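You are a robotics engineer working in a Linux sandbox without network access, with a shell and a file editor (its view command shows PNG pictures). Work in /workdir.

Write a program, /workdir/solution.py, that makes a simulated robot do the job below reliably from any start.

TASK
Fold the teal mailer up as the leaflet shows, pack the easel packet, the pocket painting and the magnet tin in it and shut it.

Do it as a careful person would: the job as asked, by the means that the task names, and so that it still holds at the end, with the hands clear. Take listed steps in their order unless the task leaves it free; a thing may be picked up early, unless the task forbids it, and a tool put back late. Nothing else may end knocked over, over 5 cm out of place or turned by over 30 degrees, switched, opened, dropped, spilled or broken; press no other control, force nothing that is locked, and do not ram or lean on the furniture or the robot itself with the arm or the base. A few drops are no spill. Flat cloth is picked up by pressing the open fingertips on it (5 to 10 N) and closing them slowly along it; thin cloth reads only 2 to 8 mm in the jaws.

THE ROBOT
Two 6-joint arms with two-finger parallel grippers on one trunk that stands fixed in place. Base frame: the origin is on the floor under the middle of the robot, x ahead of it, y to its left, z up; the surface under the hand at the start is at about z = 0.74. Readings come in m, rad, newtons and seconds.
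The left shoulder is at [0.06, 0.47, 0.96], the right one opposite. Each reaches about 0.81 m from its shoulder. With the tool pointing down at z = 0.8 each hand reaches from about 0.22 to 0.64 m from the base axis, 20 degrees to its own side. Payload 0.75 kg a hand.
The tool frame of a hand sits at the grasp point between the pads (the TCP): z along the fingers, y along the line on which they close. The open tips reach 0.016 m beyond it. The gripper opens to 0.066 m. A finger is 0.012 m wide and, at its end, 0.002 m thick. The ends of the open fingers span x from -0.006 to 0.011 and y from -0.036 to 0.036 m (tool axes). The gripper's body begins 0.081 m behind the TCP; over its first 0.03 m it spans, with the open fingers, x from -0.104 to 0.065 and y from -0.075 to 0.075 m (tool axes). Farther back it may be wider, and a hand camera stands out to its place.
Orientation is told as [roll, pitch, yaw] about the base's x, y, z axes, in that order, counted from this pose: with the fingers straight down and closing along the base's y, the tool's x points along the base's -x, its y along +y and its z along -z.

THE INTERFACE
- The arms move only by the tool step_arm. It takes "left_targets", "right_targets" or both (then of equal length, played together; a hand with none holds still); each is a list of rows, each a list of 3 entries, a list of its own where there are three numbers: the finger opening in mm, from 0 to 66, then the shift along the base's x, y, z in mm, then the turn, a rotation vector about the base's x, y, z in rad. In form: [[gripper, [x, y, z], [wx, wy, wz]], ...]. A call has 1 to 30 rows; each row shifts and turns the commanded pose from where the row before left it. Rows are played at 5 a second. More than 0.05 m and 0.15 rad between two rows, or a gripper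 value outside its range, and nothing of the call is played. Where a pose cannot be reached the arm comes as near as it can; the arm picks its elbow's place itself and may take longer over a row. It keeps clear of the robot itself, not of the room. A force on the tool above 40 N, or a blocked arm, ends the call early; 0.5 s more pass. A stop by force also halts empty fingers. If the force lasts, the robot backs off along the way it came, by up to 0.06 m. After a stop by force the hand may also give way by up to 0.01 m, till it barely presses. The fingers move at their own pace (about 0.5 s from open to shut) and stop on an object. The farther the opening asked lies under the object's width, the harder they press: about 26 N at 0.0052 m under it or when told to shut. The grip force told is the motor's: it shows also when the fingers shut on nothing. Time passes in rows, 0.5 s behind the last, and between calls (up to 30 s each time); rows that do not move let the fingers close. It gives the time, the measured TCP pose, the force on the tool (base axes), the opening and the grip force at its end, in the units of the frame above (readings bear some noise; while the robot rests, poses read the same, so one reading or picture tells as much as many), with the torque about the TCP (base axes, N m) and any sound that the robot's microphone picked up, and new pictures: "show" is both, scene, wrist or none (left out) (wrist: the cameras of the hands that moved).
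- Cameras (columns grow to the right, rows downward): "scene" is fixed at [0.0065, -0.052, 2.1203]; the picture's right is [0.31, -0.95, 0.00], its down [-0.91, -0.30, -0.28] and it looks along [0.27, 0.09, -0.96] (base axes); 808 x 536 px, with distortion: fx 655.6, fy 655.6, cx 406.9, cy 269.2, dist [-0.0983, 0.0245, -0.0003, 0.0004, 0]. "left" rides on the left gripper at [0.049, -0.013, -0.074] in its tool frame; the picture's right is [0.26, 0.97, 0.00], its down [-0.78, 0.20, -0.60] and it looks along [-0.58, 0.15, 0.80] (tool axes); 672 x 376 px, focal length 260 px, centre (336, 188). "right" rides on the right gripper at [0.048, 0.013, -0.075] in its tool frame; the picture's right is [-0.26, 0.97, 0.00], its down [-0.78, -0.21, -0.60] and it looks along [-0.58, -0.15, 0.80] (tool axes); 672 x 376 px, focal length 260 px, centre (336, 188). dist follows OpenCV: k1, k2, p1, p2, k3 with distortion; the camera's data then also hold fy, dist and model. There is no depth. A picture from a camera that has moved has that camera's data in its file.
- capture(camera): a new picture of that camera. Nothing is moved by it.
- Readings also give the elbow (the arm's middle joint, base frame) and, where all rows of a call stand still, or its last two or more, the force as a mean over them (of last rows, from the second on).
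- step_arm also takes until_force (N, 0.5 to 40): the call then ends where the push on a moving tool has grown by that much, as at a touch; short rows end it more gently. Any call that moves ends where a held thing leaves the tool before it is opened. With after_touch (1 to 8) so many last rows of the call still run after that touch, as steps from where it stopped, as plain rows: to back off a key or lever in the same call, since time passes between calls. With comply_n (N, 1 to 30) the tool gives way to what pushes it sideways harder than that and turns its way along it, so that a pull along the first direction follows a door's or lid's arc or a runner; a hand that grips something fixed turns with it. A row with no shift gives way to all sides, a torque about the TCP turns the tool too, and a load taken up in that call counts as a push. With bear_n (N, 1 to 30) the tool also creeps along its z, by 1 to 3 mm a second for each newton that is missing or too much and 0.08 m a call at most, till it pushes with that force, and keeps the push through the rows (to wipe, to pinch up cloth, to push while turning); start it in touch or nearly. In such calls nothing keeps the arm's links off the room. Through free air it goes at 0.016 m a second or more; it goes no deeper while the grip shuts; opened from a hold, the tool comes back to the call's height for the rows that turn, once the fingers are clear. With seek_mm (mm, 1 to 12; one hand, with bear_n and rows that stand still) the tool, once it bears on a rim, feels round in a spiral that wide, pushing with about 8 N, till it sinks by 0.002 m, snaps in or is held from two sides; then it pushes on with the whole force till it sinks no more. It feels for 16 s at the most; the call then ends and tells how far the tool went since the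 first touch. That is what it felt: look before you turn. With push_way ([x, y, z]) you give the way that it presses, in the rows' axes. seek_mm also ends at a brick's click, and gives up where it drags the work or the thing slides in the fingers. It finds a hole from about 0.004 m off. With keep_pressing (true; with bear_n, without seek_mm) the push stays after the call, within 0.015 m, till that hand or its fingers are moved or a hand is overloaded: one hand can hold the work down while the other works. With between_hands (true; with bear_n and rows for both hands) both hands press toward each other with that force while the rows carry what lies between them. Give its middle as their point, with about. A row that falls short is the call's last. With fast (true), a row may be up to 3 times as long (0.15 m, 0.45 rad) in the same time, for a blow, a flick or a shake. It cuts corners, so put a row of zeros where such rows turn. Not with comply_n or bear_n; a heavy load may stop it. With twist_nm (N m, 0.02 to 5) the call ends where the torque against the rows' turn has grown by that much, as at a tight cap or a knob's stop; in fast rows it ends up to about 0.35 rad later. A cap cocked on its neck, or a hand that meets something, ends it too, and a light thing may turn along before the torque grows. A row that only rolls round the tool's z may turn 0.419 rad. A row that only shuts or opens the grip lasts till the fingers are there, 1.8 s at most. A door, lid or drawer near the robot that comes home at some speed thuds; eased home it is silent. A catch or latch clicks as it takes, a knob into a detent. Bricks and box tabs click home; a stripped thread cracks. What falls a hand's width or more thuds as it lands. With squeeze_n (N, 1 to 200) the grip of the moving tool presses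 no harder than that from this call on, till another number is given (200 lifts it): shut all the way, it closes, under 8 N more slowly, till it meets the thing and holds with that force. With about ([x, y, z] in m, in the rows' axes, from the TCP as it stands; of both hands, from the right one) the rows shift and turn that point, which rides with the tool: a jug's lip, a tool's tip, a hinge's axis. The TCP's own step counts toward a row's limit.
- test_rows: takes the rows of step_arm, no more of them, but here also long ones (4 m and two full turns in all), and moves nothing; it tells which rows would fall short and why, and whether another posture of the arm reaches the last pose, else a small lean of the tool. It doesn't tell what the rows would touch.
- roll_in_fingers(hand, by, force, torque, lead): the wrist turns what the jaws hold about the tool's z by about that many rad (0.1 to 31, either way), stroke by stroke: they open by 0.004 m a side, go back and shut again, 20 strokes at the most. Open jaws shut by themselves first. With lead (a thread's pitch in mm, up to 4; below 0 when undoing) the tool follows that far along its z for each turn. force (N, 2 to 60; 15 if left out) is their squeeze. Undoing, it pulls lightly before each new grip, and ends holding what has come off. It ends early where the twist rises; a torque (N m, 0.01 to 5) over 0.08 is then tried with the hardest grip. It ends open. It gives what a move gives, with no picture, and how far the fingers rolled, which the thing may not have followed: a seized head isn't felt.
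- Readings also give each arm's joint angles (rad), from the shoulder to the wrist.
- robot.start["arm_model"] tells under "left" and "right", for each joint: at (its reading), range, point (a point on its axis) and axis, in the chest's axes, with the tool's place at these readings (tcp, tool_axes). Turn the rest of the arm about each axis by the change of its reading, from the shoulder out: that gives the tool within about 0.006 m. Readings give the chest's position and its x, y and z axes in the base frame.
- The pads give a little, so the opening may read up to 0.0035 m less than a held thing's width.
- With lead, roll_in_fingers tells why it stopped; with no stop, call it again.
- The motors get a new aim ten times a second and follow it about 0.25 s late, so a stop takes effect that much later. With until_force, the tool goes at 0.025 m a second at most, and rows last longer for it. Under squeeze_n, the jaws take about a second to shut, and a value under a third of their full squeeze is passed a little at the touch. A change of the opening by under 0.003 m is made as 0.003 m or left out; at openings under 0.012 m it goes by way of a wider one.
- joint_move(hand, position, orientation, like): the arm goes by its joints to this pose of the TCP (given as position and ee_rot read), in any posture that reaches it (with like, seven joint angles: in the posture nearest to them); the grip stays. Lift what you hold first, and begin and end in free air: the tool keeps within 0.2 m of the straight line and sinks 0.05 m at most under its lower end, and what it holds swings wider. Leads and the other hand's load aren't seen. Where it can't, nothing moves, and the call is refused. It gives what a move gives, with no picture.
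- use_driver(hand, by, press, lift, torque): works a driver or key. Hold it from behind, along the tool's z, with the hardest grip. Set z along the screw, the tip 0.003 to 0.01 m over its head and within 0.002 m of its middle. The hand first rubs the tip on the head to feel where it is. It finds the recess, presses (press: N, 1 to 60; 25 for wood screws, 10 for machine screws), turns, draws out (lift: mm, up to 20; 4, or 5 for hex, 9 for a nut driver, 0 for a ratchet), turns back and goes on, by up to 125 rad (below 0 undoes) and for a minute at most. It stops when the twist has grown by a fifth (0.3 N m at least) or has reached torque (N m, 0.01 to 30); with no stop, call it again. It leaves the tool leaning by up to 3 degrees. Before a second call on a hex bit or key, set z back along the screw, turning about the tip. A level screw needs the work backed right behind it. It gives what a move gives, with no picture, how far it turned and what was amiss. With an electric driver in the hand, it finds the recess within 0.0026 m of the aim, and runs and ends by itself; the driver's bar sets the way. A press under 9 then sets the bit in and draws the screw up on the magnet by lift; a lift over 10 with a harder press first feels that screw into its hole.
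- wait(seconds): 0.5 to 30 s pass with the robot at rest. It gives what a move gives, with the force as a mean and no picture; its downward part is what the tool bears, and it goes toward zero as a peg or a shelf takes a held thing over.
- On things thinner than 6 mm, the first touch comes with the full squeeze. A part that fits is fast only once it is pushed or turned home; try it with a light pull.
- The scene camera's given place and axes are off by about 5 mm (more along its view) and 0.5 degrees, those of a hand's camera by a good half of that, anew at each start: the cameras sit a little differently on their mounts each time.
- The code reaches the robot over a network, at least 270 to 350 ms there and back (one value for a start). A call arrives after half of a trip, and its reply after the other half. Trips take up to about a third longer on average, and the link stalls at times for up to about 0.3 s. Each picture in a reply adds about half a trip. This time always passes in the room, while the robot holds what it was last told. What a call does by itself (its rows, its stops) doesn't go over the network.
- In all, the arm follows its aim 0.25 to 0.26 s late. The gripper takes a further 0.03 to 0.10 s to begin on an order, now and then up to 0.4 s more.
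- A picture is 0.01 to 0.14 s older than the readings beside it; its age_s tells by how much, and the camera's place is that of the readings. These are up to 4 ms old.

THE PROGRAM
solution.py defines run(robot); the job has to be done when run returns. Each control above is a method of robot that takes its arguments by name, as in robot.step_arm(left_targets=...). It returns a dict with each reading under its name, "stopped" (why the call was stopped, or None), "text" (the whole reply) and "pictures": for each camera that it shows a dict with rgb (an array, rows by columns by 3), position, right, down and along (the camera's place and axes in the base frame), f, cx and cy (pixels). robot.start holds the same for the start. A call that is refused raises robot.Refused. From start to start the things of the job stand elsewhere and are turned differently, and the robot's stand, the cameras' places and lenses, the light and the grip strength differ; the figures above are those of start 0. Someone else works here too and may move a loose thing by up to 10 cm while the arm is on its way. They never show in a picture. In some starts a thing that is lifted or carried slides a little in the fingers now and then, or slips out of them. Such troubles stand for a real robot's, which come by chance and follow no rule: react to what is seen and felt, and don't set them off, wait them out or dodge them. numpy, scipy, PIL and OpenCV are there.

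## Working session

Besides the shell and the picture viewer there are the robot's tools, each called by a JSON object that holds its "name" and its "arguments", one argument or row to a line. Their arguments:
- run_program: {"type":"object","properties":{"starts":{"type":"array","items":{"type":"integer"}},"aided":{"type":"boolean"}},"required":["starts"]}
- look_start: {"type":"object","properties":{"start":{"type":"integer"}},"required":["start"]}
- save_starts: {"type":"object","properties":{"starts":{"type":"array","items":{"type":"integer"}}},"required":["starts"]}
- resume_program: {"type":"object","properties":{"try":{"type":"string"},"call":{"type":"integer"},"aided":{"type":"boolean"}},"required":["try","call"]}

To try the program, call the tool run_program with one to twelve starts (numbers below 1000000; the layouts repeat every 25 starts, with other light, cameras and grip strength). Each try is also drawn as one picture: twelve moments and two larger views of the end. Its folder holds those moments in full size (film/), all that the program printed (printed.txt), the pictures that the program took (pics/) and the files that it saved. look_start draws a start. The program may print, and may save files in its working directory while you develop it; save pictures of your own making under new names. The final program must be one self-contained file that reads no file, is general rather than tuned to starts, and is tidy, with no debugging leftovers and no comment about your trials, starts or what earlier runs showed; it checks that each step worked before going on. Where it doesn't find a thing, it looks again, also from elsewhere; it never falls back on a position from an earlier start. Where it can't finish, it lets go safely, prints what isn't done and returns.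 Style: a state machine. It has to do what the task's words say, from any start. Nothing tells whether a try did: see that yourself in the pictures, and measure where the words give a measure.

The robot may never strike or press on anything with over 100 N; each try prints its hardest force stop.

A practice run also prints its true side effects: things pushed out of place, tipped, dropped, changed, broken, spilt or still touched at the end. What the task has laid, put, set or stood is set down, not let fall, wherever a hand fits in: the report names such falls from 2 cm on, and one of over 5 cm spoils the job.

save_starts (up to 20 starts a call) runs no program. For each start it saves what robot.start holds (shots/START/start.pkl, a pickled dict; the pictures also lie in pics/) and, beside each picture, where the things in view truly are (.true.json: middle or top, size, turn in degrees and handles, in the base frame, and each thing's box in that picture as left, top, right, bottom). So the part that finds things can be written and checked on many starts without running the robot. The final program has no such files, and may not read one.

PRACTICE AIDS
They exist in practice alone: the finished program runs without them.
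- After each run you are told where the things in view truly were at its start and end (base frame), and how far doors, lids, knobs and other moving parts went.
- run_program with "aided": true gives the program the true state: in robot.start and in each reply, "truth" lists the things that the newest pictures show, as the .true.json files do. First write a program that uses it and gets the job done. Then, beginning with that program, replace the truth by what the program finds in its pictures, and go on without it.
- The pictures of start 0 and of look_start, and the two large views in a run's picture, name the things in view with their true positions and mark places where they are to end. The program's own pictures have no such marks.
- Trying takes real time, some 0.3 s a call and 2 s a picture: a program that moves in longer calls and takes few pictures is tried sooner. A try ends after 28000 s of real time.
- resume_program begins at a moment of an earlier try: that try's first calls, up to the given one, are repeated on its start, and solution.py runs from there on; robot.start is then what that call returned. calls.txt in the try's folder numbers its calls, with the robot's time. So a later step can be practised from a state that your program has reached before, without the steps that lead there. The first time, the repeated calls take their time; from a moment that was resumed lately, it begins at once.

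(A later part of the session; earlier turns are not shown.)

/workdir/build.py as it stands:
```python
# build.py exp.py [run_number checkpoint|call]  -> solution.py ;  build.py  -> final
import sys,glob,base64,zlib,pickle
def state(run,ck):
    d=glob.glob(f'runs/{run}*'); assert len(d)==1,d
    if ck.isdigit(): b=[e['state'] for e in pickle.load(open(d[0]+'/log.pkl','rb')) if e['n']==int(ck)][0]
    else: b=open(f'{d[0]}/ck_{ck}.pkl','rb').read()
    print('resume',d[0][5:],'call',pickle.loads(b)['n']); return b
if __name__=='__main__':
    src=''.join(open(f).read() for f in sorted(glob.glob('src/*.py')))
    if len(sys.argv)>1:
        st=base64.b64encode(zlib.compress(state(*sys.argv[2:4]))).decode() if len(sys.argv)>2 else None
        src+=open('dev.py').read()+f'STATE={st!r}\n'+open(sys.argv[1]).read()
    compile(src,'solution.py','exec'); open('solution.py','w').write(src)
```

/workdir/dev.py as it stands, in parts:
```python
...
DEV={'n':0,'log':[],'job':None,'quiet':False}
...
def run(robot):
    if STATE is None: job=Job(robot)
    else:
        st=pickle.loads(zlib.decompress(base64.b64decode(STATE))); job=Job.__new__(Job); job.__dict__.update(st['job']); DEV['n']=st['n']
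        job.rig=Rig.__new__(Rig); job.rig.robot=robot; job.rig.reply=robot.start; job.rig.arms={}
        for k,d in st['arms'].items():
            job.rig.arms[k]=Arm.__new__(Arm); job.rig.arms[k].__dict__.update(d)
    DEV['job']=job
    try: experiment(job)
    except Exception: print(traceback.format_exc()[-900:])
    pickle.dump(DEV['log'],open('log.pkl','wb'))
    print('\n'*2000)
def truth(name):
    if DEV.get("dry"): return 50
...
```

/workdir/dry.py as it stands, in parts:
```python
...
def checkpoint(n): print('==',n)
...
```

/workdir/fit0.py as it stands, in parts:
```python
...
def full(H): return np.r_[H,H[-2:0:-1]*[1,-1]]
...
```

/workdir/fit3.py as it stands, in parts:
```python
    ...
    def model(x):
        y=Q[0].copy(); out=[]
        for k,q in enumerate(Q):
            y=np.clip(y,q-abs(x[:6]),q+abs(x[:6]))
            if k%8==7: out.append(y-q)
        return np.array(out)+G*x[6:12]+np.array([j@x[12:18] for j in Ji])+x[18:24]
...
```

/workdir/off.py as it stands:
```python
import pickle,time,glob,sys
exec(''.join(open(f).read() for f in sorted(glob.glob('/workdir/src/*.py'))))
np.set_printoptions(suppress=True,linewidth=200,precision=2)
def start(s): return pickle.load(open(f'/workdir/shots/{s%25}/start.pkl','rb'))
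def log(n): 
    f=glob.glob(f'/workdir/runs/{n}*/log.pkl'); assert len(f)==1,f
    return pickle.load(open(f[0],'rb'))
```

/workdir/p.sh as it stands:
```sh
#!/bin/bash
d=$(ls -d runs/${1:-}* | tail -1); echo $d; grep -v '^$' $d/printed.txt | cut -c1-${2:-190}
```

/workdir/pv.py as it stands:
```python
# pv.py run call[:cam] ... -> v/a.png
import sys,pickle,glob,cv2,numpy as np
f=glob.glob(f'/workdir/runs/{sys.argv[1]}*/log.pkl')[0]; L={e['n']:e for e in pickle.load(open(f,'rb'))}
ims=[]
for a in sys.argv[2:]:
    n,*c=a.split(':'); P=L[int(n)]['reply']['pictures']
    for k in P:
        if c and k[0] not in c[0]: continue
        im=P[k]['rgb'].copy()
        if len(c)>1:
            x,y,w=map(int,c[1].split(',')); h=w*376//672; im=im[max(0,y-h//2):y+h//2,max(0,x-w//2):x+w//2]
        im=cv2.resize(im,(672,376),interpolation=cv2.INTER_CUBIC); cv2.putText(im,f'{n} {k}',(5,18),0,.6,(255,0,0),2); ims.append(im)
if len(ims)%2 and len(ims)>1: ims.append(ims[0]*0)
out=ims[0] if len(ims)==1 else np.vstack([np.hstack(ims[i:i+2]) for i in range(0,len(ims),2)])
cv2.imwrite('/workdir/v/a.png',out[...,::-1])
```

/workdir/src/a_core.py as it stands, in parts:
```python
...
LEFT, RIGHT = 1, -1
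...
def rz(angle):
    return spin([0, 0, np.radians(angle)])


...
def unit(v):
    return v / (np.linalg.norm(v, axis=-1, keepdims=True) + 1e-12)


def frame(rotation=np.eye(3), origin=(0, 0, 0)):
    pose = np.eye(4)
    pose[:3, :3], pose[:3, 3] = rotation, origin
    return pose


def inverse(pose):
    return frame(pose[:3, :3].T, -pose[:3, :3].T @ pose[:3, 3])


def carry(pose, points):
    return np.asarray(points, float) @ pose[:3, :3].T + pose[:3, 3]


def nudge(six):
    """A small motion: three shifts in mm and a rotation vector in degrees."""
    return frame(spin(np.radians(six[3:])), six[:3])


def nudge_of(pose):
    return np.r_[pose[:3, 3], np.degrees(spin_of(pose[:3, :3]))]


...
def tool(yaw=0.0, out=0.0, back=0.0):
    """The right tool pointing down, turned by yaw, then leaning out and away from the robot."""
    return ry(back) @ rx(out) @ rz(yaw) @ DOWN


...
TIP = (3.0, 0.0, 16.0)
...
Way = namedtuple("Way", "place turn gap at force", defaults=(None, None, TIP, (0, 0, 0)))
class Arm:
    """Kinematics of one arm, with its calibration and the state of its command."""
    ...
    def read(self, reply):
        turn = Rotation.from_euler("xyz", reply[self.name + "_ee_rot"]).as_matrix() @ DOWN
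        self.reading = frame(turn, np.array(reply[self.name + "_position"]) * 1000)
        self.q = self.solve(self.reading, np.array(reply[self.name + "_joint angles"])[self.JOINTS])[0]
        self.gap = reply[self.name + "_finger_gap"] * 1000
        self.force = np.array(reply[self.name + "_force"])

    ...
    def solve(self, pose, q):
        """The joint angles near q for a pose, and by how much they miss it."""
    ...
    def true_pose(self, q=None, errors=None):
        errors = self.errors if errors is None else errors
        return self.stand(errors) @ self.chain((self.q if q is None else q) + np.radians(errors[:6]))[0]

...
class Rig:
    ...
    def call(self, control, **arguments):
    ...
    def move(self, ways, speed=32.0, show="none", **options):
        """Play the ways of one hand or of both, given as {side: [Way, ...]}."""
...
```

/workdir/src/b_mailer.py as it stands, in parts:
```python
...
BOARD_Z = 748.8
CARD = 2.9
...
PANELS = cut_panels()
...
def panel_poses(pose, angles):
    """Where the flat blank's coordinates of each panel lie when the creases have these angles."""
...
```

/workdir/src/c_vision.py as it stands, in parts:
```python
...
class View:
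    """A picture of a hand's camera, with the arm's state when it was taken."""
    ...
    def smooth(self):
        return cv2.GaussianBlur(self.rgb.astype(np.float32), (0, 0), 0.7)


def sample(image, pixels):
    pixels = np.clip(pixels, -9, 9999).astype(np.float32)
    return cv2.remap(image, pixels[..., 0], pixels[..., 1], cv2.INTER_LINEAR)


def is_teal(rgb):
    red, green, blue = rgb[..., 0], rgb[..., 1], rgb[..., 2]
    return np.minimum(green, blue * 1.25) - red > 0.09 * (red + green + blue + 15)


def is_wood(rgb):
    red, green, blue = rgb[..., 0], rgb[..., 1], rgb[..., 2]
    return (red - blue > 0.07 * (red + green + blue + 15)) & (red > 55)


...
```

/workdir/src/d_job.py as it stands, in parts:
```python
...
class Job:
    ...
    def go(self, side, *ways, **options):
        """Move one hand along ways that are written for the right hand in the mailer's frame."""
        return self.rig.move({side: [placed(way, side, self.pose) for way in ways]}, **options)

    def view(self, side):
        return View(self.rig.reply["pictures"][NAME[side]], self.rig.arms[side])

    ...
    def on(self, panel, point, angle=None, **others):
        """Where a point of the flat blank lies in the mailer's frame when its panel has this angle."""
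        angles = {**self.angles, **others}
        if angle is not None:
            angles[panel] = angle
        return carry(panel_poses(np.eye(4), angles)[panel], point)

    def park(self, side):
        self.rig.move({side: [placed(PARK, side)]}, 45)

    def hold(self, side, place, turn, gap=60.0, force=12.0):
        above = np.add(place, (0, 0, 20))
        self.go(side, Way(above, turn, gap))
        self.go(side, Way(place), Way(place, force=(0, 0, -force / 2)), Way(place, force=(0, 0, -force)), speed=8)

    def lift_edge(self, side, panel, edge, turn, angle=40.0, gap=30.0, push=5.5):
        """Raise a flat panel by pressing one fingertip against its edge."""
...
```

View /workdir/start0/pics/000_scene.png

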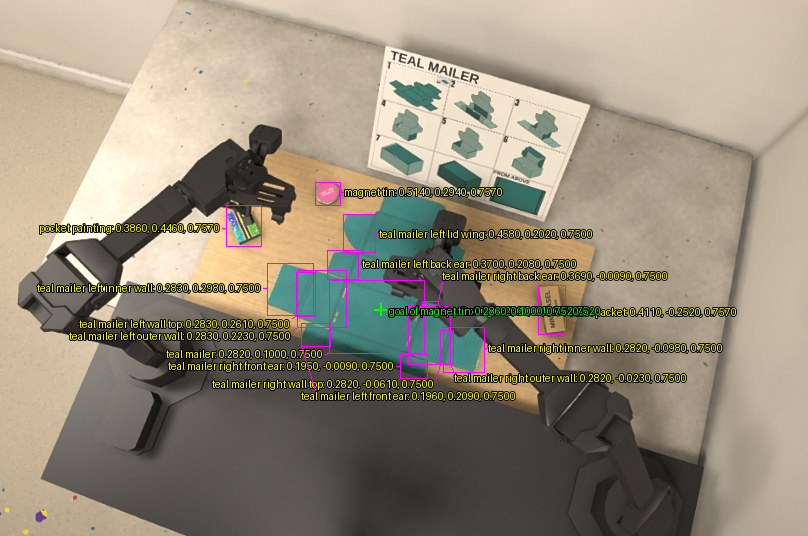

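```bash
cd /workdir && ls runs v shots/22 shots/22/* && cat shots/22/pics/*scene*.true.json | head -150
```

```text
shots/22/start.pkl

runs:
003_start1
004_start22
005_start22
006_start22
007_start22
008_start1
009_start22
009_start23
009_start7
010_start22
011_start22
012_start22
013_start22
014_start22
015_start22
016_start22
017_start22
018_start22
019_start22
020_start22
021_start22

shots/22:
pics
start.pkl

shots/22/pics:
000_left.json
000_left.png
000_left.true.json
000_right.json
000_right.png
000_right.true.json
000_scene.json
000_scene.png
000_scene.true.json

v:
a.png
b.png
c.png
{"time_s": 0.0, "things": [{"name": "teal mailer", "centre": [0.333, -0.018, 0.75], "size": [0.176, 0.108, 0.003], "yaw": -90.0, "tilt": 0, "foot_top_z": [0.749, 0.752], "box": [401, 250, 468, 327]}, {"name": "easel packet", "centre": [0.39, -0.38, 0.757], "size": [0.1, 0.04, 0.016], "yaw": 93.0, "tilt": 0, "foot_top_z": [0.749, 0.765], "box": [414, 159, 432, 183]}, {"name": "teal mailer inside", "top": [0.337, -0.018, 0.752], "size": [0.132, 0.081], "yaw": -90.0}, {"name": "pocket painting", "centre": [0.419, 0.272, 0.757], "size": [0.076, 0.051, 0.016], "yaw": -141.0, "tilt": 0, "foot_top_z": [0.749, 0.765], "box": [330, 398, 394, 456]}, {"name": "magnet tin", "centre": [0.556, 0.252, 0.757], "size": [0.054, 0.054, 0.016], "yaw": -159.0, "tilt": 0, "foot_top_z": [0.749, 0.765], "box": [254, 385, 292, 422]}, {"name": "teal mailer right wall top", "centre": [0.334, -0.179, 0.75], "moves": "turns", "axis": [-1.0, -0.01, 0.0], "pivot": [0.334, -0.175, 0.75], "now": -0.0, "shut_open": [90.0, 0.0], "box": [417, 224, 467, 231]}, {"name": "teal mailer right outer wall", "centre": [0.334, -0.141, 0.75], "moves": "turns", "axis": [-1.0, -0.01, 0.0], "pivot": [0.334, -0.106, 0.75], "now": 0.0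, "shut_open": [90.0, 0.0], "box": [411, 227, 469, 254]}, {"name": "teal mailer right inner wall", "centre": [0.335, -0.216, 0.75], "handles": [[0.335, -0.243, 0.75]], "moves": "turns", "axis": [-1.0, -0.01, 0.0], "pivot": [0.334, -0.182, 0.75], "now": -0.0, "shut_open": [90.0, 0.0], "box": [417, 205, 467, 228]}, {"name": "teal mailer right back ear", "centre": [0.421, -0.126, 0.75], "handles": [[0.417, -0.144, 0.75]], "moves": "turns", "axis": [-1.0, -0.01, 0.0], "pivot": [0.423, -0.102, 0.75], "now": 0.0, "shut_open": [90.0, 0.0], "box": [403, 233, 412, 252]}, {"name": "teal mailer right front ear", "centre": [0.247, -0.128, 0.75], "handles": [[0.251, -0.146, 0.75]], "moves": "turns", "axis": [-1.0, -0.01, 0.0], "pivot": [0.245, -0.104, 0.75], "now": -0.0, "shut_open": [90.0, 0.0], "box": [470, 239, 503, 258]}, {"name": "teal mailer right lid wing", "centre": [0.509, -0.119, 0.75], "handles": [[0.519, -0.146, 0.75]], "moves": "turns", "axis": [-1.0, -0.01, 0.0], "pivot": [0.508, -0.094, 0.75], "now": 0.0, "shut_open": [90.0, 0.0], "box": [325, 229, 362, 250]}, {"name": "teal mailer back wall", "centre": [0.422, -0.017, 0.75], "moves": "turns", "axis": [0.01, -1.0, 0.0], "pivot": [0.387, -0.018, 0.75], "now": -0.0, "shut_open": [90.0, 0.0], "box": [360, 251, 411, 321]}, {"name": "packing board", "centre": [0.413, -0.017, 0.744], "size": [0.82, 0.45, 0.009], "yaw": -90.0, "tilt": 0, "foot_top_z": [0.74, 0.749], "box": [186, 154, 531, 532]}, {"name": "teal mailer left inner wall", "centre": [0.331, 0.18, 0.75], "handles": [[0.331, 0.206, 0.75]], "moves": "turns", "axis": [1.0, 0.01, 0.0], "pivot": [0.332, 0.146, 0.75], "now": -0.0, "shut_open": [90.0, 0.0], "box": [395, 358, 463, 404]}, {"name": "teal mailer left wall top", "centre": [0.332, 0.143, 0.75], "moves": "turns",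 "axis": [1.0, 0.01, 0.0], "pivot": [0.332, 0.139, 0.75], "now": -0.0, "shut_open": [90.0, 0.0], "box": [398, 355, 463, 364]}, {"name": "teal mailer left outer wall", "centre": [0.332, 0.105, 0.75], "moves": "turns", "axis": [1.0, 0.01, 0.0], "pivot": [0.332, 0.07, 0.75], "now": 0.0, "shut_open": [90.0, 0.0], "box": [395, 322, 466, 362]}]}
```

```bash
cd /workdir && cat >> src/d_job.py <<'EOF'

    def arc(self, panel, point, first, last, turn, **way):
        """Ways that follow a point of a panel from one angle to another; turn gives the tool's turn at each."""
        angles = np.linspace(first, last, int(abs(last - first) / 9) + 2)
        return [Way(self.on(panel, point, angle), turn(angle), **way) for angle in angles]

    def pause(self, seconds):
        self.rig.call("wait", seconds=seconds)

    def lift(self, side, height=60.0):
        place = carry(inverse(self.pose) @ self.rig.arms[side].true_pose(), TIP)
        self.rig.move({side: [Way(carry(self.pose, place + (0, 0, height)))]}, 20)

    def fold_back_ear(self, side):
        ear, point, finger = "right back ear", (85, -123, 0), (3, -20, 16)
        self.hold(-side, (88, -50, CARD), tool(90, 30), 50, 14)
        self.lift_edge(side, ear, (85, -135.2), tool(0, 12))

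        def turn(angle):
            return tool(0, np.interp(angle, [60, 150], [40, 32]))

        self.go(side, Way((85, -148, 25), turn(0), 40, finger), Way((85, -146, 3), at=finger), speed=15)
        self.go(side, *self.arc(ear, point, 4, 155, turn, at=finger), speed=7, show="wrist")
        self.pause(3)
        self.go(side, *self.arc(ear, point, 155, 60, turn, at=finger)[::2], Way((85, -130, 80), at=finger), show="wrist")
        self.lift(-side)
EOF
cat > e.py <<'EOF'
def experiment(job):
    job.fold_back_ear(RIGHT); job.angles['right back ear']=90
    job.park(LEFT)
    job.fold_back_ear(LEFT); job.angles['left back ear']=90
    checkpoint('ears')
EOF
python build.py e.py 010 cal && python dry.py
```

```text
resume 010_start22 call 16
17 11 l[88. 50. 23.] el1.43 wr0.68-1.09 ro-1.3 
18 5 l[88. 50.  3.] el1.43 wr0.66-0.68 ro-1.3 
19 8 r[  85. -129.   19.] el1.62 wr0.77-1.10 ro0.5 
20 4 r[  85. -129.    4.] el1.63 wr0.74-0.76 ro0.5 
21 4 r[  85. -121.    4.] el1.60 wr0.74-0.75 ro0.5 
22 9 r[  85. -109.   32.] el1.30 wr0.75-1.15 ro0.8 {'hands': 30}
23 3 r[  85. -118.   40.] el1.31 wr1.15-1.15 ro0.8 {'hands': 31}
24 9 r[  85. -131.   16.] el1.44 wr0.67-1.02 ro-0.5 
25 21 r[ 85. -34.  29.] el1.55 wr0.65-0.67 ro0.2 {'hands': 22}
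26 8 r[  85. -115.   93.] el1.55 wr0.65-0.75 ro-0.2 {'hands': 22}
27 4 l[88. 50. 63.] el1.42 wr0.68-0.76 ro-1.2 
28 8 l[ -6. 322. 195.] el1.56 wr0.76-1.19 ro-0.3 
29 14 r[ 88. -50.  23.] el1.57 wr0.65-0.75 ro-1.4 {'fing/right back ear': 2}
30 5 r[ 88. -50.   3.] el1.57 wr0.62-0.64 ro-1.4 {'fing/right back ear': 0}
31 9 l[ 85. 129.  19.] el1.50 wr0.85-1.13 ro0.6 
32 4 l[ 85. 129.   4.] el1.50 wr0.82-0.84 ro0.6 
33 4 l[ 85. 121.   4.] el1.47 wr0.82-0.83 ro0.6 
34 9 l[ 85. 109.  32.] el1.10 wr0.83-1.28 ro0.9 {'hands': 30}
35 2 l[ 85. 118.  40.] el1.12 wr1.27-1.28 ro0.9 {'hands': 32}
36 9 l[ 85. 131.  16.] el1.28 wr0.66-1.13 ro-0.4 
37 21 l[85. 34. 29.] el1.40 wr0.64-0.69 ro0.3 {'hands': 22}
38 8 l[ 85. 115.  93.] el1.40 wr0.67-0.74 ro-0.1 {'hands': 22}
39 4 r[ 88. -50.  63.] el1.56 wr0.64-0.72 ro-1.3 {'fing/right back ear': 1}
== ears
```

```bash
cd /workdir && python - <<'EOF'
s=open('src/d_job.py').read()
s=s[:s.index("    def fold_back_ear")]+'''    def fold_back_ear(self, side):
        ear, point, finger = "right back ear", (85, -123, 0), (3, -20, 16)

        def turn(angle):
            return tool(0, np.interp(angle, [60, 150], [40, 32]))

        self.go(side, Way((85, -148, 25), turn(0), 40, finger), Way((85, -146, 3), at=finger), speed=15)
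        self.go(side, *self.arc(ear, point, 4, 155, turn, at=finger), speed=7, show="wrist")
        self.pause(3)
        self.go(side, *self.arc(ear, point, 155, 60, turn, at=finger)[::2], Way((85, -130, 80), at=finger), show="wrist")

    def on_ear(self, wall, back, gap, height=32.0, yaw=0.0):
        """The way to the back ear's middle with a finger on each side, for an angle of the back wall."""
        place = self.on("right back ear", (92, -85 - height, CARD / 2), 90, back=wall)
        return Way(place, tool(yaw, 0, back), gap, (3, 0, 11))

    def raise_back(self, side):
        self.go(side, self.on_ear(0, 0, 50, 70), self.on_ear(0, 0, 50), speed=15, show="wrist")
        self.go(side, self.on_ear(0, 0, 0), squeeze_n=4)
        self.go(side, *[self.on_ear(wall, -wall * 0.4, 0) for wall in np.linspace(0, 85, 12)], speed=7, show="wrist")
        self.pause(3)
        self.go(side, *[self.on_ear(wall, -wall * 0.4, 0) for wall in np.linspace(85, 52, 4)], speed=10)
        self.go(side, self.on_ear(52, -21, 40), squeeze_n=200)
        self.go(side, self.on_ear(52, -21, 40, 90), show="wrist")
'''
open('src/d_job.py','w').write(s)
s=open('dev.py').read().replace("    print('\\n'*2000)","    if not DEV.get('dry'): print('\\n'*2000)")
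open('dev.py','w').write(s)
EOF
cat > e.py <<'EOF'
def experiment(job):
    for side in (RIGHT,LEFT):
        job.hold(-side, (88, -50, CARD), tool(90, 30), 50, 14)
        job.lift_edge(side, 'right back ear', (85, -135.2), tool(0, 12))
        if side==RIGHT: job.lift(side); job.lift(-side); job.go(-side,Way((85,-140,60),tool(0,12)))
    job.fold_back_ear(LEFT); job.angles['left back ear']=90
    job.lift(RIGHT); job.go(RIGHT,Way((85,-140,60),tool(0,30)))
    job.go(LEFT,Way((-20,-100,80)))
    job.hold(LEFT, (-20, -50, CARD), tool(90, 35), 50, 14)
    job.fold_back_ear(RIGHT); job.angles['right back ear']=90
    checkpoint('ears')
    job.raise_back(RIGHT)
    checkpoint('back')
EOF
python build.py e.py 010 cal && python dry.py | grep -v 'ro-\?[0-9.]* $'
```

```text
resume 010_start22 call 16
22 9 r[  85. -109.   32.] el1.30 wr0.75-1.15 ro0.8 {'hands': 30}
23 3 r[  85. -118.   40.] el1.31 wr1.15-1.15 ro0.8 {'hands': 31}
24 4 r[  85. -118.  100.] el1.28 wr1.18-1.29 ro0.8 {'hands': 34}
25 4 l[88. 50. 63.] el1.42 wr0.68-0.76 ro-1.2 {'hands': 34}
32 9 l[ 85. 109.  32.] el1.10 wr0.83-1.28 ro0.9 {'hands': 30}
33 2 l[ 85. 118.  40.] el1.12 wr1.27-1.28 ro0.9 {'hands': 32}
35 21 l[85. 34. 29.] el1.40 wr0.64-0.69 ro0.3 {'hands': 22}
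36 8 l[ 85. 115.  93.] el1.40 wr0.67-0.74 ro-0.1 {'hands': 22}
== ears
47 12 r[ 28. -85.  38.] el1.26 wr0.67-1.09 ro1.8 {'hands': 26}
48 4 r[ 54. -85.  46.] el1.68 wr0.67-0.74 ro1.3 {'hands': 26}
49 1 r[ 54. -85.  46.] el1.68 wr0.74-0.74 ro1.3 {'hands': 27}
50 2 r[  8. -85.  82.] el1.73 wr0.77-0.80 ro1.4 {'hands': 25}
== back
```

{"name": "resume_program", "arguments": {
  "try": "010_start22",
  "call": 16,
  "aided": true
}}

```text
start 22: the program ran to its end; ended at 143 s after 37 calls; force stops 0; side effects: order box is still touched; picture: runs/022_start22/film.png
truly, at the start (base frame, m): teal mailer middle [0.333, -0.018, 0.75], turned -90.0 degrees; easel packet middle [0.39, -0.38, 0.757], turned 93.0 degrees; teal mailer inside top [0.337, -0.018, 0.752], turned -90.0 degrees; pocket painting middle [0.419, 0.272, 0.757], turned -141.0 degrees; magnet tin middle [0.556, 0.252, 0.757], turned -159.0 degrees; teal mailer right wall top middle [0.334, -0.179, 0.75], turned to -0.0 degrees (shut 90.0, open 0.0); teal mailer right outer wall middle [0.334, -0.141, 0.75], turned to 0.0 degrees (shut 90.0, open 0.0); teal mailer right inner wall middle [0.335, -0.216, 0.75], turned to -0.0 degrees (shut 90.0, open 0.0); teal mailer right back ear middle [0.421, -0.126, 0.75], turned to 0.0 degrees (shut 90.0, open 0.0); teal mailer right front ear middle [0.247, -0.128, 0.75], turned to -0.0 degrees (shut 90.0, open 0.0); teal mailer right lid wing middle [0.509, -0.119, 0.75], turned to 0.0 degrees (shut 90.0, open 0.0); teal mailer back wall middle [0.422, -0.017, 0.75], turned to -0.0 degrees (shut 90.0, open 0.0); packing board middle [0.413, -0.017, 0.744], turned -90.0 degrees; teal mailer left inner wall middle [0.331, 0.18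, 0.75], turned to -0.0 degrees (shut 90.0, open 0.0); teal mailer left wall top middle [0.332, 0.143, 0.75], turned to -0.0 degrees (shut 90.0, open 0.0); teal mailer left outer wall middle [0.332, 0.105, 0.75], turned to 0.0 degrees (shut 90.0, open 0.0)
truly, at the end (base frame, m): teal mailer middle [0.324, -0.025, 0.75], turned -95.0 degrees; easel packet middle [0.391, -0.38, 0.757], turned 93.0 degrees; pocket painting middle [0.419, 0.271, 0.757], turned -141.0 degrees; magnet tin middle [0.556, 0.252, 0.757], turned -159.0 degrees; teal mailer left outer wall middle [0.335, 0.098, 0.751], turned to 0.6 degrees (shut 90.0, open 0.0); teal mailer left front ear middle [0.247, 0.091, 0.751], turned to 1.4 degrees (shut 90.0, open 0.0); teal mailer right back ear middle [0.4, -0.116, 0.778], turned to 91.5 degrees (shut 90.0, open 0.0); teal mailer front wall middle [0.236, -0.017, 0.751], turned to 0.6 degrees (shut 90.0, open 0.0); teal mailer right outer wall middle [0.313, -0.147, 0.751], turned to 0.1 degrees (shut 90.0, open 0.0); teal mailer left back ear middle [0.415, 0.052, 0.778], turned to 90.9 degrees (shut 90.0, open 0.0); teal mailer left wall top middle [0.339, 0.135, 0.751], turned to 0.0 degrees (shut 90.0, open 0.0); packing board middle [0.413, -0.018, 0.744], turned -89.0 degrees; teal mailer back wall middle [0.412, -0.033, 0.755], turned to 6.8 degrees (shut 90.0, open 0.0); teal mailer right wall top middle [0.31, -0.185, 0.751], turned to -0.1 degrees (shut 90.0, open 0.0); teal mailer left inner wall middle [0.342, 0.172, 0.752], turned to 0.0 degrees (shut 90.0, open 0.0); teal mailer right front ear middle [0.228, -0.126, 0.751], turned to -0.0 degrees (shut 90.0, open 0.0)
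truly, parts that move: teal mailer right wall top turns from 90 (shut) to 0 (open) degrees: -0 at the start, -0.1 to -0 on the way, -0.1 at the end; teal mailer right outer wall turns from 90 (shut) to 0 (open) degrees: 0 at the start, 0 to 0.1 on the way, 0.1 at the end; teal mailer right inner wall turns from 90 (shut) to 0 (open) degrees: -0 at the start, -0 to -0 on the way, -0 at the end; teal mailer right back ear turns from 90 (shut) to 0 (open) degrees: 0 at the start, 0 to 158.1 on the way, 91.5 at the end; teal mailer right front ear turns from 90 (shut) to 0 (open) degrees: -0 at the start, -0 to -0 on the way, -0 at the end; teal mailer right lid wing turns from 90 (shut) to 0 (open) degrees: 0 at the start, 0 to 0 on the way, 0 at the end; teal mailer back wall turns from 90 (shut) to 0 (open) degrees: -0 at the start, -0 to 26.8 on the way, 6.8 at the end; teal mailer left inner wall turns from 90 (shut) to 0 (open) degrees: -0 at the start, -0 to -0 on the way, 0 at the end
 -3.  3.] g4.5 | M[319. -27. 750.] y-8 t0 RBe=94 B=27 LBe=91  
50 t138 | M[319. -27. 750.] y-8 t0 RBe=94 B=27 LBe=91  
51 t140 r[ 57.4 -95.2  40. ] e[  3.4 -10.2  -6.4] F[-2. -8. -2.] g5.1 | M[324. -25. 753.] y-5 t2 RBe=96 LO=2 B=18 LBe=91  
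52 t141 r[ 54.4 -89.8  40.2] e[ 0.4 -4.8 -6.2] F[ 0.  1. -0.] g40.0 | M[324. -25. 750.] y-5 t0 RBe=92 B=7 LBe=91  
53 t142 r[  7.2 -86.3  79.5] e[-1.1 -1.3 -2.6] F[ 2.  4. -2.] g40.0 | M[324. -25. 750.] y-5 t0 RBe=92 LBe=91 B=7  
== checkpoint back call 53
```

```bash
cd /workdir && ./p.sh
```

```text
runs/022_start22
17 t49 l[87.5 52.  20.6] e[-0.5  2.  -2.3] F[-4.  4.  2.] g50.0 | M[333. -18. 750.] y0 t0  
18 t51 l[89.7 48.8  5.8] e[ 1.7 -1.2  2.9] F[-4.  6. 20.] g50.2 | M[334. -19. 750.] y1 t0  
19 t54 r[  86.9 -127.6   18.8] e[ 1.9  1.  -0.4] F[-3. -4.  2.] g30.0 | M[334. -19. 750.] y1 t0  
20 t55 r[  85.  -129.     4.3] e[-0.  -0.4  0.1] F[-2. -2. 10.] g30.0 | M[334. -19. 750.] y1 t0  
21 t57 r[  87.1 -120.6    4.5] e[ 2.1 -0.1  0.4] F[-3. -9.  8.] g30.9 | M[334. -19. 750.] y0 t0  
22 t60 r[  87.5 -110.9   30.2] e[ 2.5 -2.  -1.6] F[ -4. -10.   3.] g30.8 | M[334. -19. 750.] y0 t0 RBe=37  
23 t61 r[  85.1 -118.8   38.1] e[ 0.1 -0.7 -1.4] F[ 6.  5. -2.] g59.8 | M[334. -19. 750.] y0 t0 RBe=14  
24 t63 r[  85.4 -117.3   98.5] e[0.3 1.4 0.4] F[-0.  1. -2.] g59.8 | M[334. -19. 750.] y0 t0 RBe=14  
25 t64 l[90.1 47.4 65.4] e[ 0.2 -1.1 -0.5] F[ 1.  0. -3.] g50.0 | M[333. -18. 750.] y1 t0 RBe=14  
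26 t68 l[ 85.8 138.3  60.7] e[ 0.8 -1.7  0.7] F[-3.  2. -0.] g50.0 | M[333. -18. 750.] y1 t0 RBe=14  
27 t72 r[ 87.  -49.1  23.1] e[-1.   0.9  0.2] F[-4. -2.  2.] g49.8 | M[333. -18. 750.] y1 t0 RBe=14  
28 t74 r[ 89.  -48.    6.6] e[1.  2.  3.7] F[-5. -5. 23.] g50.0 | M[333. -18. 751.] y1 t0 RBe=14  
29 t75 l[ 87.2 128.3  17.7] e[ 2.2 -0.2 -1.4] F[-4.  4.  2.] g30.0 | M[333. -18. 751.] y1 t0 RBe=14  
30 t77 l[ 84.9 128.9   3.2] e[-0.1  0.4 -0.9] F[ 2. -0.  9.] g30.0 | M[333. -18. 751.] y1 t0 RBe=14  
31 t78 l[ 85.4 121.    3.1] e[ 0.4  0.5 -1. ] F[-2.  9.  5.] g30.8 | M[333. -18. 751.] y1 t0 RBe=14  
32 t81 l[ 85.8 109.4  30.2] e[ 0.8  0.6 -1.6] F[-6. 11.  5.] g30.9 | M[333. -18. 751.] y1 t0 LBe=39 RBe=14  
33 t83 l[ 86.1 119.5  36.8] e[ 1.1  1.5 -2.7] F[ 5. -6. -2.] g60.0 | M[333. -18. 751.] y1 t0 LBe=15 RBe=14  
34 t85 l[ 85.6 129.7  15.4] e[ 0.6 -1.  -0.5] F[-4.  2.  2.] g39.9 | M[333. -18. 751.] y1 t0 LBe=15 RBe=14  
35 t90 l[89.2 34.2 29.2] e[ 4.2  0.  -0.2] F[-3.  4.  3.] g39.9 | M[333. -18. 751.] y1 t0 LBe=156 RBe=14  
36 t94 | M[333. -18. 750.] y1 t0 LBe=157 RBe=14  
37 t97 l[ 85.5 114.9  91.1] e[ 0.5  0.4 -1.5] F[ 4. -3. -2.] g39.9 | M[333. -17. 750.] y1 t0 RBe=14 LBe=91  
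38 t99 r[ 89.4 -46.6  65.9] e[-0.3  1.1 -0.8] F[ 1.  1. -3.] g49.8 | M[333. -19. 750.] y1 t0 LBe=91 RBe=14  
39 t102 r[  84.7 -140.2   58. ] e[-0.3 -0.2 -2. ] F[ 4.  3. -3.] g49.8 | M[333. -19. 750.] y1 t0 RBe=14 LBe=91  
40 t104 l[-19.8 101.2  79.1] e[ 0.2  1.2 -0.9] F[ 4. -3. -2.] g39.9 | M[333. -19. 750.] y1 t0 RBe=14 LBe=91  
41 t108 l[-18.5  50.5  21. ] e[ 1.5  0.5 -1.9] F[-2.  3.  3.] g49.9 | M[333. -19. 750.] y1 t0 RBe=14 LBe=91  
42 t110 l[-17.8  48.9   6.4] e[ 2.2 -1.1  3.5] F[-5.  6. 20.] g50.0 | M[333. -19. 750.] y1 t0 RBe=14 LBe=91  
43 t111 r[  84.5 -129.7   16.2] e[-0.5  1.   0.4] F[-4. -2.  2.] g39.8 | M[333. -19. 750.] y1 t0 RBe=14 LBe=91  
44 t116 r[ 89.1 -36.2  29.1] e[ 4.1 -2.  -0.3] F[-5. -4.  3.] g39.9 | M[333. -20. 750.] y1 t0 RBe=158 LBe=91  
45 t120 | M[333. -20. 750.] y1 t0 RBe=158 LBe=91  
46 t123 r[  84.8 -116.1   91.4] e[-0.2 -1.6 -1.2] F[ 4.  1. -2.] g39.8 | M[333. -20. 750.] y1 t0 RBe=92 LBe=91  
== checkpoint ears call 46
47 t126 r[ 91.2 -86.6  25.9] e[-0.8 -1.6 -2.6] F[-0. -0.  2.] g49.8 | M[333. -20. 750.] y1 t0 RBe=92 LBe=91  
48 t130 r[ 89.7 -87.1  22.9] e[-2.3 -2.1 -5.6] F[-2. -2.  2.] g2.6 | M[333. -20. 750.] y1 t0 RBe=90 LBe=91  
49 t134 r[  46.8 -101.8   36.9] e[ 18.6 -16.8  -1. ] F[ 8. -3.  3.] g4.5 | M[319. -27. 750.] y-8 t0 RBe=94 B=27 LBe=91  
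50 t138 | M[319. -27. 750.] y-8 t0 RBe=94 B=27 LBe=91  
51 t140 r[ 57.4 -95.2  40. ] e[  3.4 -10.2  -6.4] F[-2. -8. -2.] g5.1 | M[324. -25. 753.] y-5 t2 RBe=96 LO=2 B=18 LBe=91  
52 t141 r[ 54.4 -89.8  40.2] e[ 0.4 -4.8 -6.2] F[ 0.  1. -0.] g40.0 | M[324. -25. 750.] y-5 t0 RBe=92 B=7 LBe=91  
53 t142 r[  7.2 -86.3  79.5] e[-1.1 -1.3 -2.6] F[ 2.  4. -2.] g40.0 | M[324. -25. 750.] y-5 t0 RBe=92 LBe=91 B=7  
== checkpoint back call 53
```

```bash
cd /workdir && python pv.py 022 44 47 49 53 && python - <<'EOF'
exec(open('/workdir/off.py').read())
for e in log('022')[-7:]: print(e['n'],e['reply']['right_gripper_force'],e['reply']['right_finger_gap'],e['reply']['left_force'],e['reply']['right_moment'],e['reply']['left_position'])
EOF
```

```text
47 0.0 0.0498 [-2.9, 6.7, 19.6] [0.05, 0.06, 0.03] [0.3058, 0.0339, 0.7674]
48 5.8 0.0026 [-2.7, 5.8, 20.1] [0.06, 0.05, 0.02] [0.3057, 0.0337, 0.7675]
49 4.9 0.0045 [-3.4, 3.6, 17.9] [-0.09, -0.01, -0.05] [0.3005, 0.0297, 0.7674]
50 5.1 0.0045 [-3.7, 3.1, 18.8] [-0.06, -0.05, -0.08] [0.3005, 0.0297, 0.7673]
51 3.2 0.0051 [-2.5, 4.2, 18.4] [0.02, -0.04, -0.11] [0.3025, 0.0304, 0.7686]
52 0.0 0.04 [-1.5, 2.4, 16.7] [0.01, -0.06, -0.04] [0.3027, 0.0304, 0.7674]
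53 0.0 0.04 [-2.5, 4.1, 17.7] [0.02, -0.07, 0.11] [0.3027, 0.0304, 0.7674]
```

View /workdir/v/a.png

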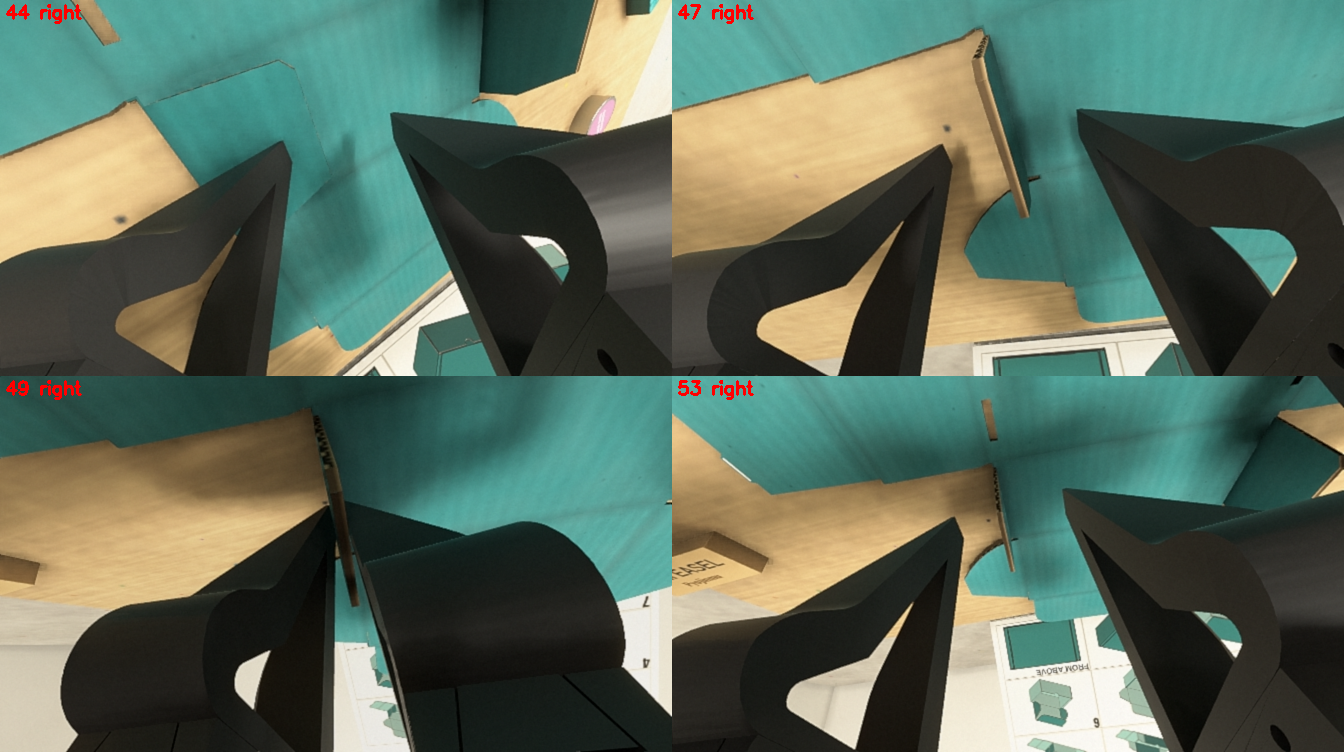

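```bash
cd /workdir
cat >> src/c_vision.py <<'EOF'


# ------------------------------------------------- tracking the folded card

def map_panels():
    """An image of the flat blank, 2 pixels a mm, that holds each panel's number."""
    image = np.full((1300, 1300), -1, np.float32)
    for index, panel in enumerate(PANELS.values()):
        cv2.fillPoly(image, [np.round((panel.outline * 2 + 650) * 16).astype(np.int32)], index, shift=4)
    return image


def trace_rims(step=4.0):
    """Points round each panel: its number, the point, the outward normal and whether the card is cut there."""
    rims = []
    for index, (name, panel) in enumerate(PANELS.items()):
        joined = [i for i, other in enumerate(PANELS) if other == panel.parent or PANELS[other].parent == name]
        for a, b in zip(panel.outline, np.roll(panel.outline, -1, 0)):
            length, along = np.linalg.norm(b - a), unit(b - a)
            for distance in np.arange(2.5, length - 2, step):
                point, normal = a + along * distance, np.array([along[1], -along[0]])
                column, row = ((point + normal) * 2 + 650.5).astype(int)
                cut = PANEL_MAP[row, column] not in joined
                rims.append((index, [*(point + normal * (0 if cut else 1)), 0], [*normal, 0], cut))
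    return [np.array(column) for column in zip(*rims)]


def hangs_on(name, other):
    return name is not None and (name == other or hangs_on(PANELS[name].parent, other))


PANEL_MAP = map_panels()
RIMS = trace_rims()
CREASES = list(PANELS)[1:]
MOVED_BY = np.array([[hangs_on(name, crease) for crease in CREASES] for name in PANELS])


class Sight:
    """Compares a view with the mailer's model."""

    def __init__(self, view):
        self.view, self.camera, self.image = view, view.pose(), view.smooth()
        self.votes = is_teal(self.image).astype(np.float32) - is_wood(self.image)

    def pixels(self, points):
        return self.view.pixels(carry(inverse(self.camera), points))

    def first_card(self, poses, points):
        """How far beyond each point the ray to it first meets a panel."""
        eye = self.camera[:3, 3]
        starts = np.einsum("pj,pjk->pk", eye - poses[:, :3, 3], poses[:, :3, :3])[:, None]
        rays = unit(points - eye) @ poses[:, :3, :3]
        reach = (CARD * (starts[..., 2] > 0) - starts[..., 2]) / (rays[..., 2] + 1e-9)
        met = (starts + rays * reach[..., None])[..., :2] * 2 + 650.5
        column, row = np.moveaxis(np.clip(met, 0, 1299).astype(int), -1, 0)
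        inside = (PANEL_MAP[row, column] == np.arange(len(poses))[:, None]) & (reach > 0)
        return np.where(inside, reach, np.inf).min(0) - np.linalg.norm(points - eye, axis=1)

    def edges(self, poses, reach):
        """The rim points where teal should end: panel, point, direction across and offset found (or nan)."""
        index, points, normals, cut = RIMS
        turns, eye = poses[index, :3, :3], self.camera[:3, 3]
        points = np.einsum("nij,nj->ni", turns, points) + poses[index, :3, 3]
        normals, faces = np.einsum("nij,nj->ni", turns, normals), turns[:, :, 2]
        sight = unit(eye - points)
        facing, edge_on = (sight * faces).sum(1), (sight * normals).sum(1)
        points = points + faces * CARD * (facing > 0)[:, None]
        runs = np.cross(faces, normals) * np.sign(facing)[:, None]
        free = np.isinf(self.first_card(poses, points + 4 * unit(np.cross(runs, sight))))
        pixels = self.pixels(points)
        keep = np.flatnonzero((self.first_card(poses, points) > -2) & (abs(facing) > 0.08) & (free | cut & (edge_on > 0.45))
                              & (abs(pixels - self.view.centre) < self.view.centre - 4).all(1))
        if not len(keep):
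            return index[keep], points[keep], pixels[keep], facing[keep]
        along = unit(self.pixels(points + 0.1 * runs) - pixels)[keep]
        across = np.c_[-along[:, 1], along[:, 0]]
        return index[keep], points[keep], across, teal_ends(self.image, pixels[keep], across, reach)

    def score(self, poses):
        """How well the panels cover what is teal and how many of their edges are found."""
        shape = np.zeros(self.votes.shape, np.uint8)
        for pose, panel in zip(poses, PANELS.values()):
            corners = self.pixels(carry(pose, np.insert(panel.outline, 2, CARD / 2, axis=1)))
            cv2.fillPoly(shape, [np.clip(corners, -9999, 9999).round().astype(np.int32)], 1)
        return (self.votes * shape).sum() / 30 + np.isfinite(self.edges(poses, 3)[3]).sum()

    def equations(self, poses, reach):
        """The edges' offsets, and how they change with the mailer's x, y, yaw and crease angles."""
        index, points, across, offsets = self.edges(poses, reach)
        found = np.isfinite(offsets)
        index, points, across = index[found], points[found], across[found]
        moves = [np.tile(axis, (len(points), 1)) for axis in poses[0, :3, :2].T]
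        moves.append(np.radians(np.cross([0, 0, 1], points - poses[0, :3, 3])))
        for k, (pose, crease) in enumerate(zip(poses[1:], CREASES)):
            axis, pivot = pose[:3, :2] @ PANELS[crease].axis, carry(pose, [*PANELS[crease].pivot, CARD / 2])
            moves.append(np.radians(np.cross(axis, points - pivot)) * MOVED_BY[index, k, None])
        return ((self.pixels(points + 0.1 * np.array(moves)) - self.pixels(points)) * across).sum(2).T * 10, offsets[found]


def teal_ends(image, pixels, across, reach):
    """How far from each pixel teal turns into wood or cut card, or nan."""
    offsets = np.arange(-reach - 3, reach + 3.1, 0.5)
    rgb = sample(image, pixels[:, None] + across[:, None] * offsets[:, None])
    slope = np.gradient(rgb[..., 0] - 0.35 * rgb[..., 1], axis=1)
    teal, wood = is_teal(rgb), is_wood(rgb)
    score = slope[:, 6:-6] * (teal[:, :-12] | teal[:, 2:-10]) * (wood[:, 8:-4] | wood[:, 11:-1])
    near = score.argmax(1)[:, None] + np.arange(3, 10)
    weight = np.maximum(np.take_along_axis(slope, near, 1), 1e-3) ** 2
    return np.where(score.max(1) > 2, (offsets[near] * weight).sum(1) / weight.sum(1), np.nan)


def stacked(pose, angles):
    return np.array(list(panel_poses(pose, angles).values()))


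def track(views, pose, angles, doubt):
    """Fit the mailer's pose and crease angles; doubt holds how far off "pose" (mm) and each crease may be."""
    sights, angles = [Sight(view) for view in views], dict(angles)
    spread = np.array([doubt["pose"], doubt["pose"], doubt["pose"] / 3] + [doubt[crease] for crease in CREASES])
    change = np.zeros(len(spread))

    def state(change):
        return (pose @ nudge([*change[:2], 0, 0, 0, change[2]]),
                {crease: angles[crease] + step for crease, step in zip(CREASES, change[3:])})

    def refine(reaches):
        for reach in reaches:
            poses = stacked(*state(change))
            jac, offsets = map(np.concatenate, zip(*[sight.equations(poses, reach) for sight in sights]))
            step = np.zeros(len(change))
            for _ in range(5):
                weighted = jac.T * 0.2 / (1 + ((offsets - jac @ step) / (reach / 3)) ** 2)
                known = weighted @ jac + np.diag(spread ** -2.0)
                step = np.linalg.solve(known, weighted @ offsets - change / spread ** 2)
            change[:] += step
        return np.sqrt(np.diag(np.linalg.inv(known)))

    for scale in (1.0, 0.4):
        for k in np.flatnonzero(spread > np.repeat([3, 1, 5], [2, 1, len(CREASES)])):
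            trials = change + np.outer(np.linspace(-2.5, 2.5, 21) * spread[k] * scale, np.eye(len(change))[k])
            change = max(trials, key=lambda trial: sum(sight.score(stacked(*state(trial))) for sight in sights)
                         - 2 * (trial[k] / spread[k]) ** 2)
        left = refine((8, 5, 3))
    return (*state(change), {"pose": left[:2].max(), **dict(zip(CREASES, left[3:]))})
EOF
cat >> off.py <<'EOF'
TN={'front wall':'front','back wall':'back','tuck flap':'flap'}
def tname(n):
    n=n[12:]; return TN.get(n,n.replace(' wall top',' top').replace(' wall','').replace('lid wing','wing'))
def arms_of(e):
    st=pickle.loads(e['state']); A={}
    for k,d in st['arms'].items(): A[k]=Arm.__new__(Arm); A[k].__dict__.update(d)
    return A,st['job']
def views_of(e):
    A,_=arms_of(e); return [View(e['reply']['pictures'][a.name],a) for a in A.values() if a.name in e['reply'].get('pictures',{})]
def truths(L,ang=None):
    """per call (pose, angles) from truth, carried forward"""
    ang=dict(ang or {c:arms_of(L[0])[1]['angles'][c] for c in CREASES}); pose=None; out={}
    for e in L:
        for t in e['reply'].get('truth',[]):
            if t['name']=='teal mailer': pose=frame(rz(t['yaw']+90),[*(np.array(t['centre'][:2])*1000),BOARD_Z])
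            if 'now' in t: ang[tname(t['name'])]=t['now']
        out[e['n']]=(pose,dict(ang))
    return out
def overlay(view,pose,angles,txt=''):
    s=Sight(view); im=view.rgb.copy(); i,p,a,o=s.edges(stacked(pose,angles),3)
    for px,f in zip(s.pixels(p),np.isfinite(o)): cv2.circle(im,tuple((px*16).astype(int)),20,(255,255,0) if f else (255,0,0),-1,cv2.LINE_AA,4)
    cv2.putText(im,txt,(5,18),0,.6,(255,0,255),2); return im
def sheet(ims,f='/workdir/v/a.png',n=2):
    ims=list(ims); n=min(n,len(ims)); ims+=[ims[0]*0]*(-len(ims)%n)
    cv2.imwrite(f,np.vstack([np.hstack(ims[i:i+n]) for i in range(0,len(ims),n)])[...,::-1])
EOF
cat > t.py <<'EOF'
exec(open('/workdir/off.py').read())
L=log('022'); T=truths(L); ims=[]; rng=np.random.default_rng(0)
for e in L:
    V=views_of(e)
    if not V: continue
    p,a=T[e['n']]; a0=dict(a); d=dict.fromkeys(CREASES,1.0); d['pose']=8
    cs=[c for c in CREASES if a[c]>3]
    for c in cs: a0[c]+=rng.normal()*10; d[c]=12
    t=time.time(); P,A,D=track(V,p@nudge([*rng.normal(size=2)*6,0,0,0,rng.normal()*2]),a0,d)
    print(e['n'],f'{time.time()-t:.1f}s',nudge_of(inverse(p)@P)[[0,1,5]],f"{D['pose']:.1f}",[f"{c} {a[c]:.0f}/{A[c]:.0f}~{D[c]:.1f}" for c in cs])
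    if e['n'] in (37,46,47,53): ims.append(overlay(V[0],P,A,str(e['n'])))
sheet(ims)
EOF
python t.py
```

```text
22 0.6s [ 2.41 -4.39  0.33] 0.6 ['right back ear 37/36~1.4']
32 0.8s [ 1.89 -1.37 -0.91] 0.7 ['left back ear 39/39~1.5', 'right back ear 14/17~12.0']
35 0.8s [ 2.36 -2.33 -0.53] 0.3 ['left back ear 156/147~11.8', 'right back ear 14/13~0.8']
37 0.7s [ 2.16 -2.19 -0.67] 0.5 ['left back ear 91/92~0.6', 'right back ear 14/14~1.2']
44 0.6s [ 2.86 -3.13 -0.58] 0.3 ['left back ear 91/91~1.2', 'right back ear 158/161~11.0']
46 0.6s [ 2.49 -4.21 -0.45] 0.4 ['left back ear 91/91~1.8', 'right back ear 92/92~0.6']
47 0.6s [ 3.09 -3.95 -0.54] 0.4 ['left back ear 91/93~12.0', 'right back ear 92/92~0.4']
49 0.8s [2.5  2.51 0.02] 1.6 ['back 27/29~12.0', 'left back ear 91/94~12.0', 'right back ear 94/87~1.0']
53 0.8s [ 2.27 -3.89 -0.37] 1.0 ['back 7/7~0.6', 'left back ear 91/90~1.2', 'right back ear 92/105~12.0']
```

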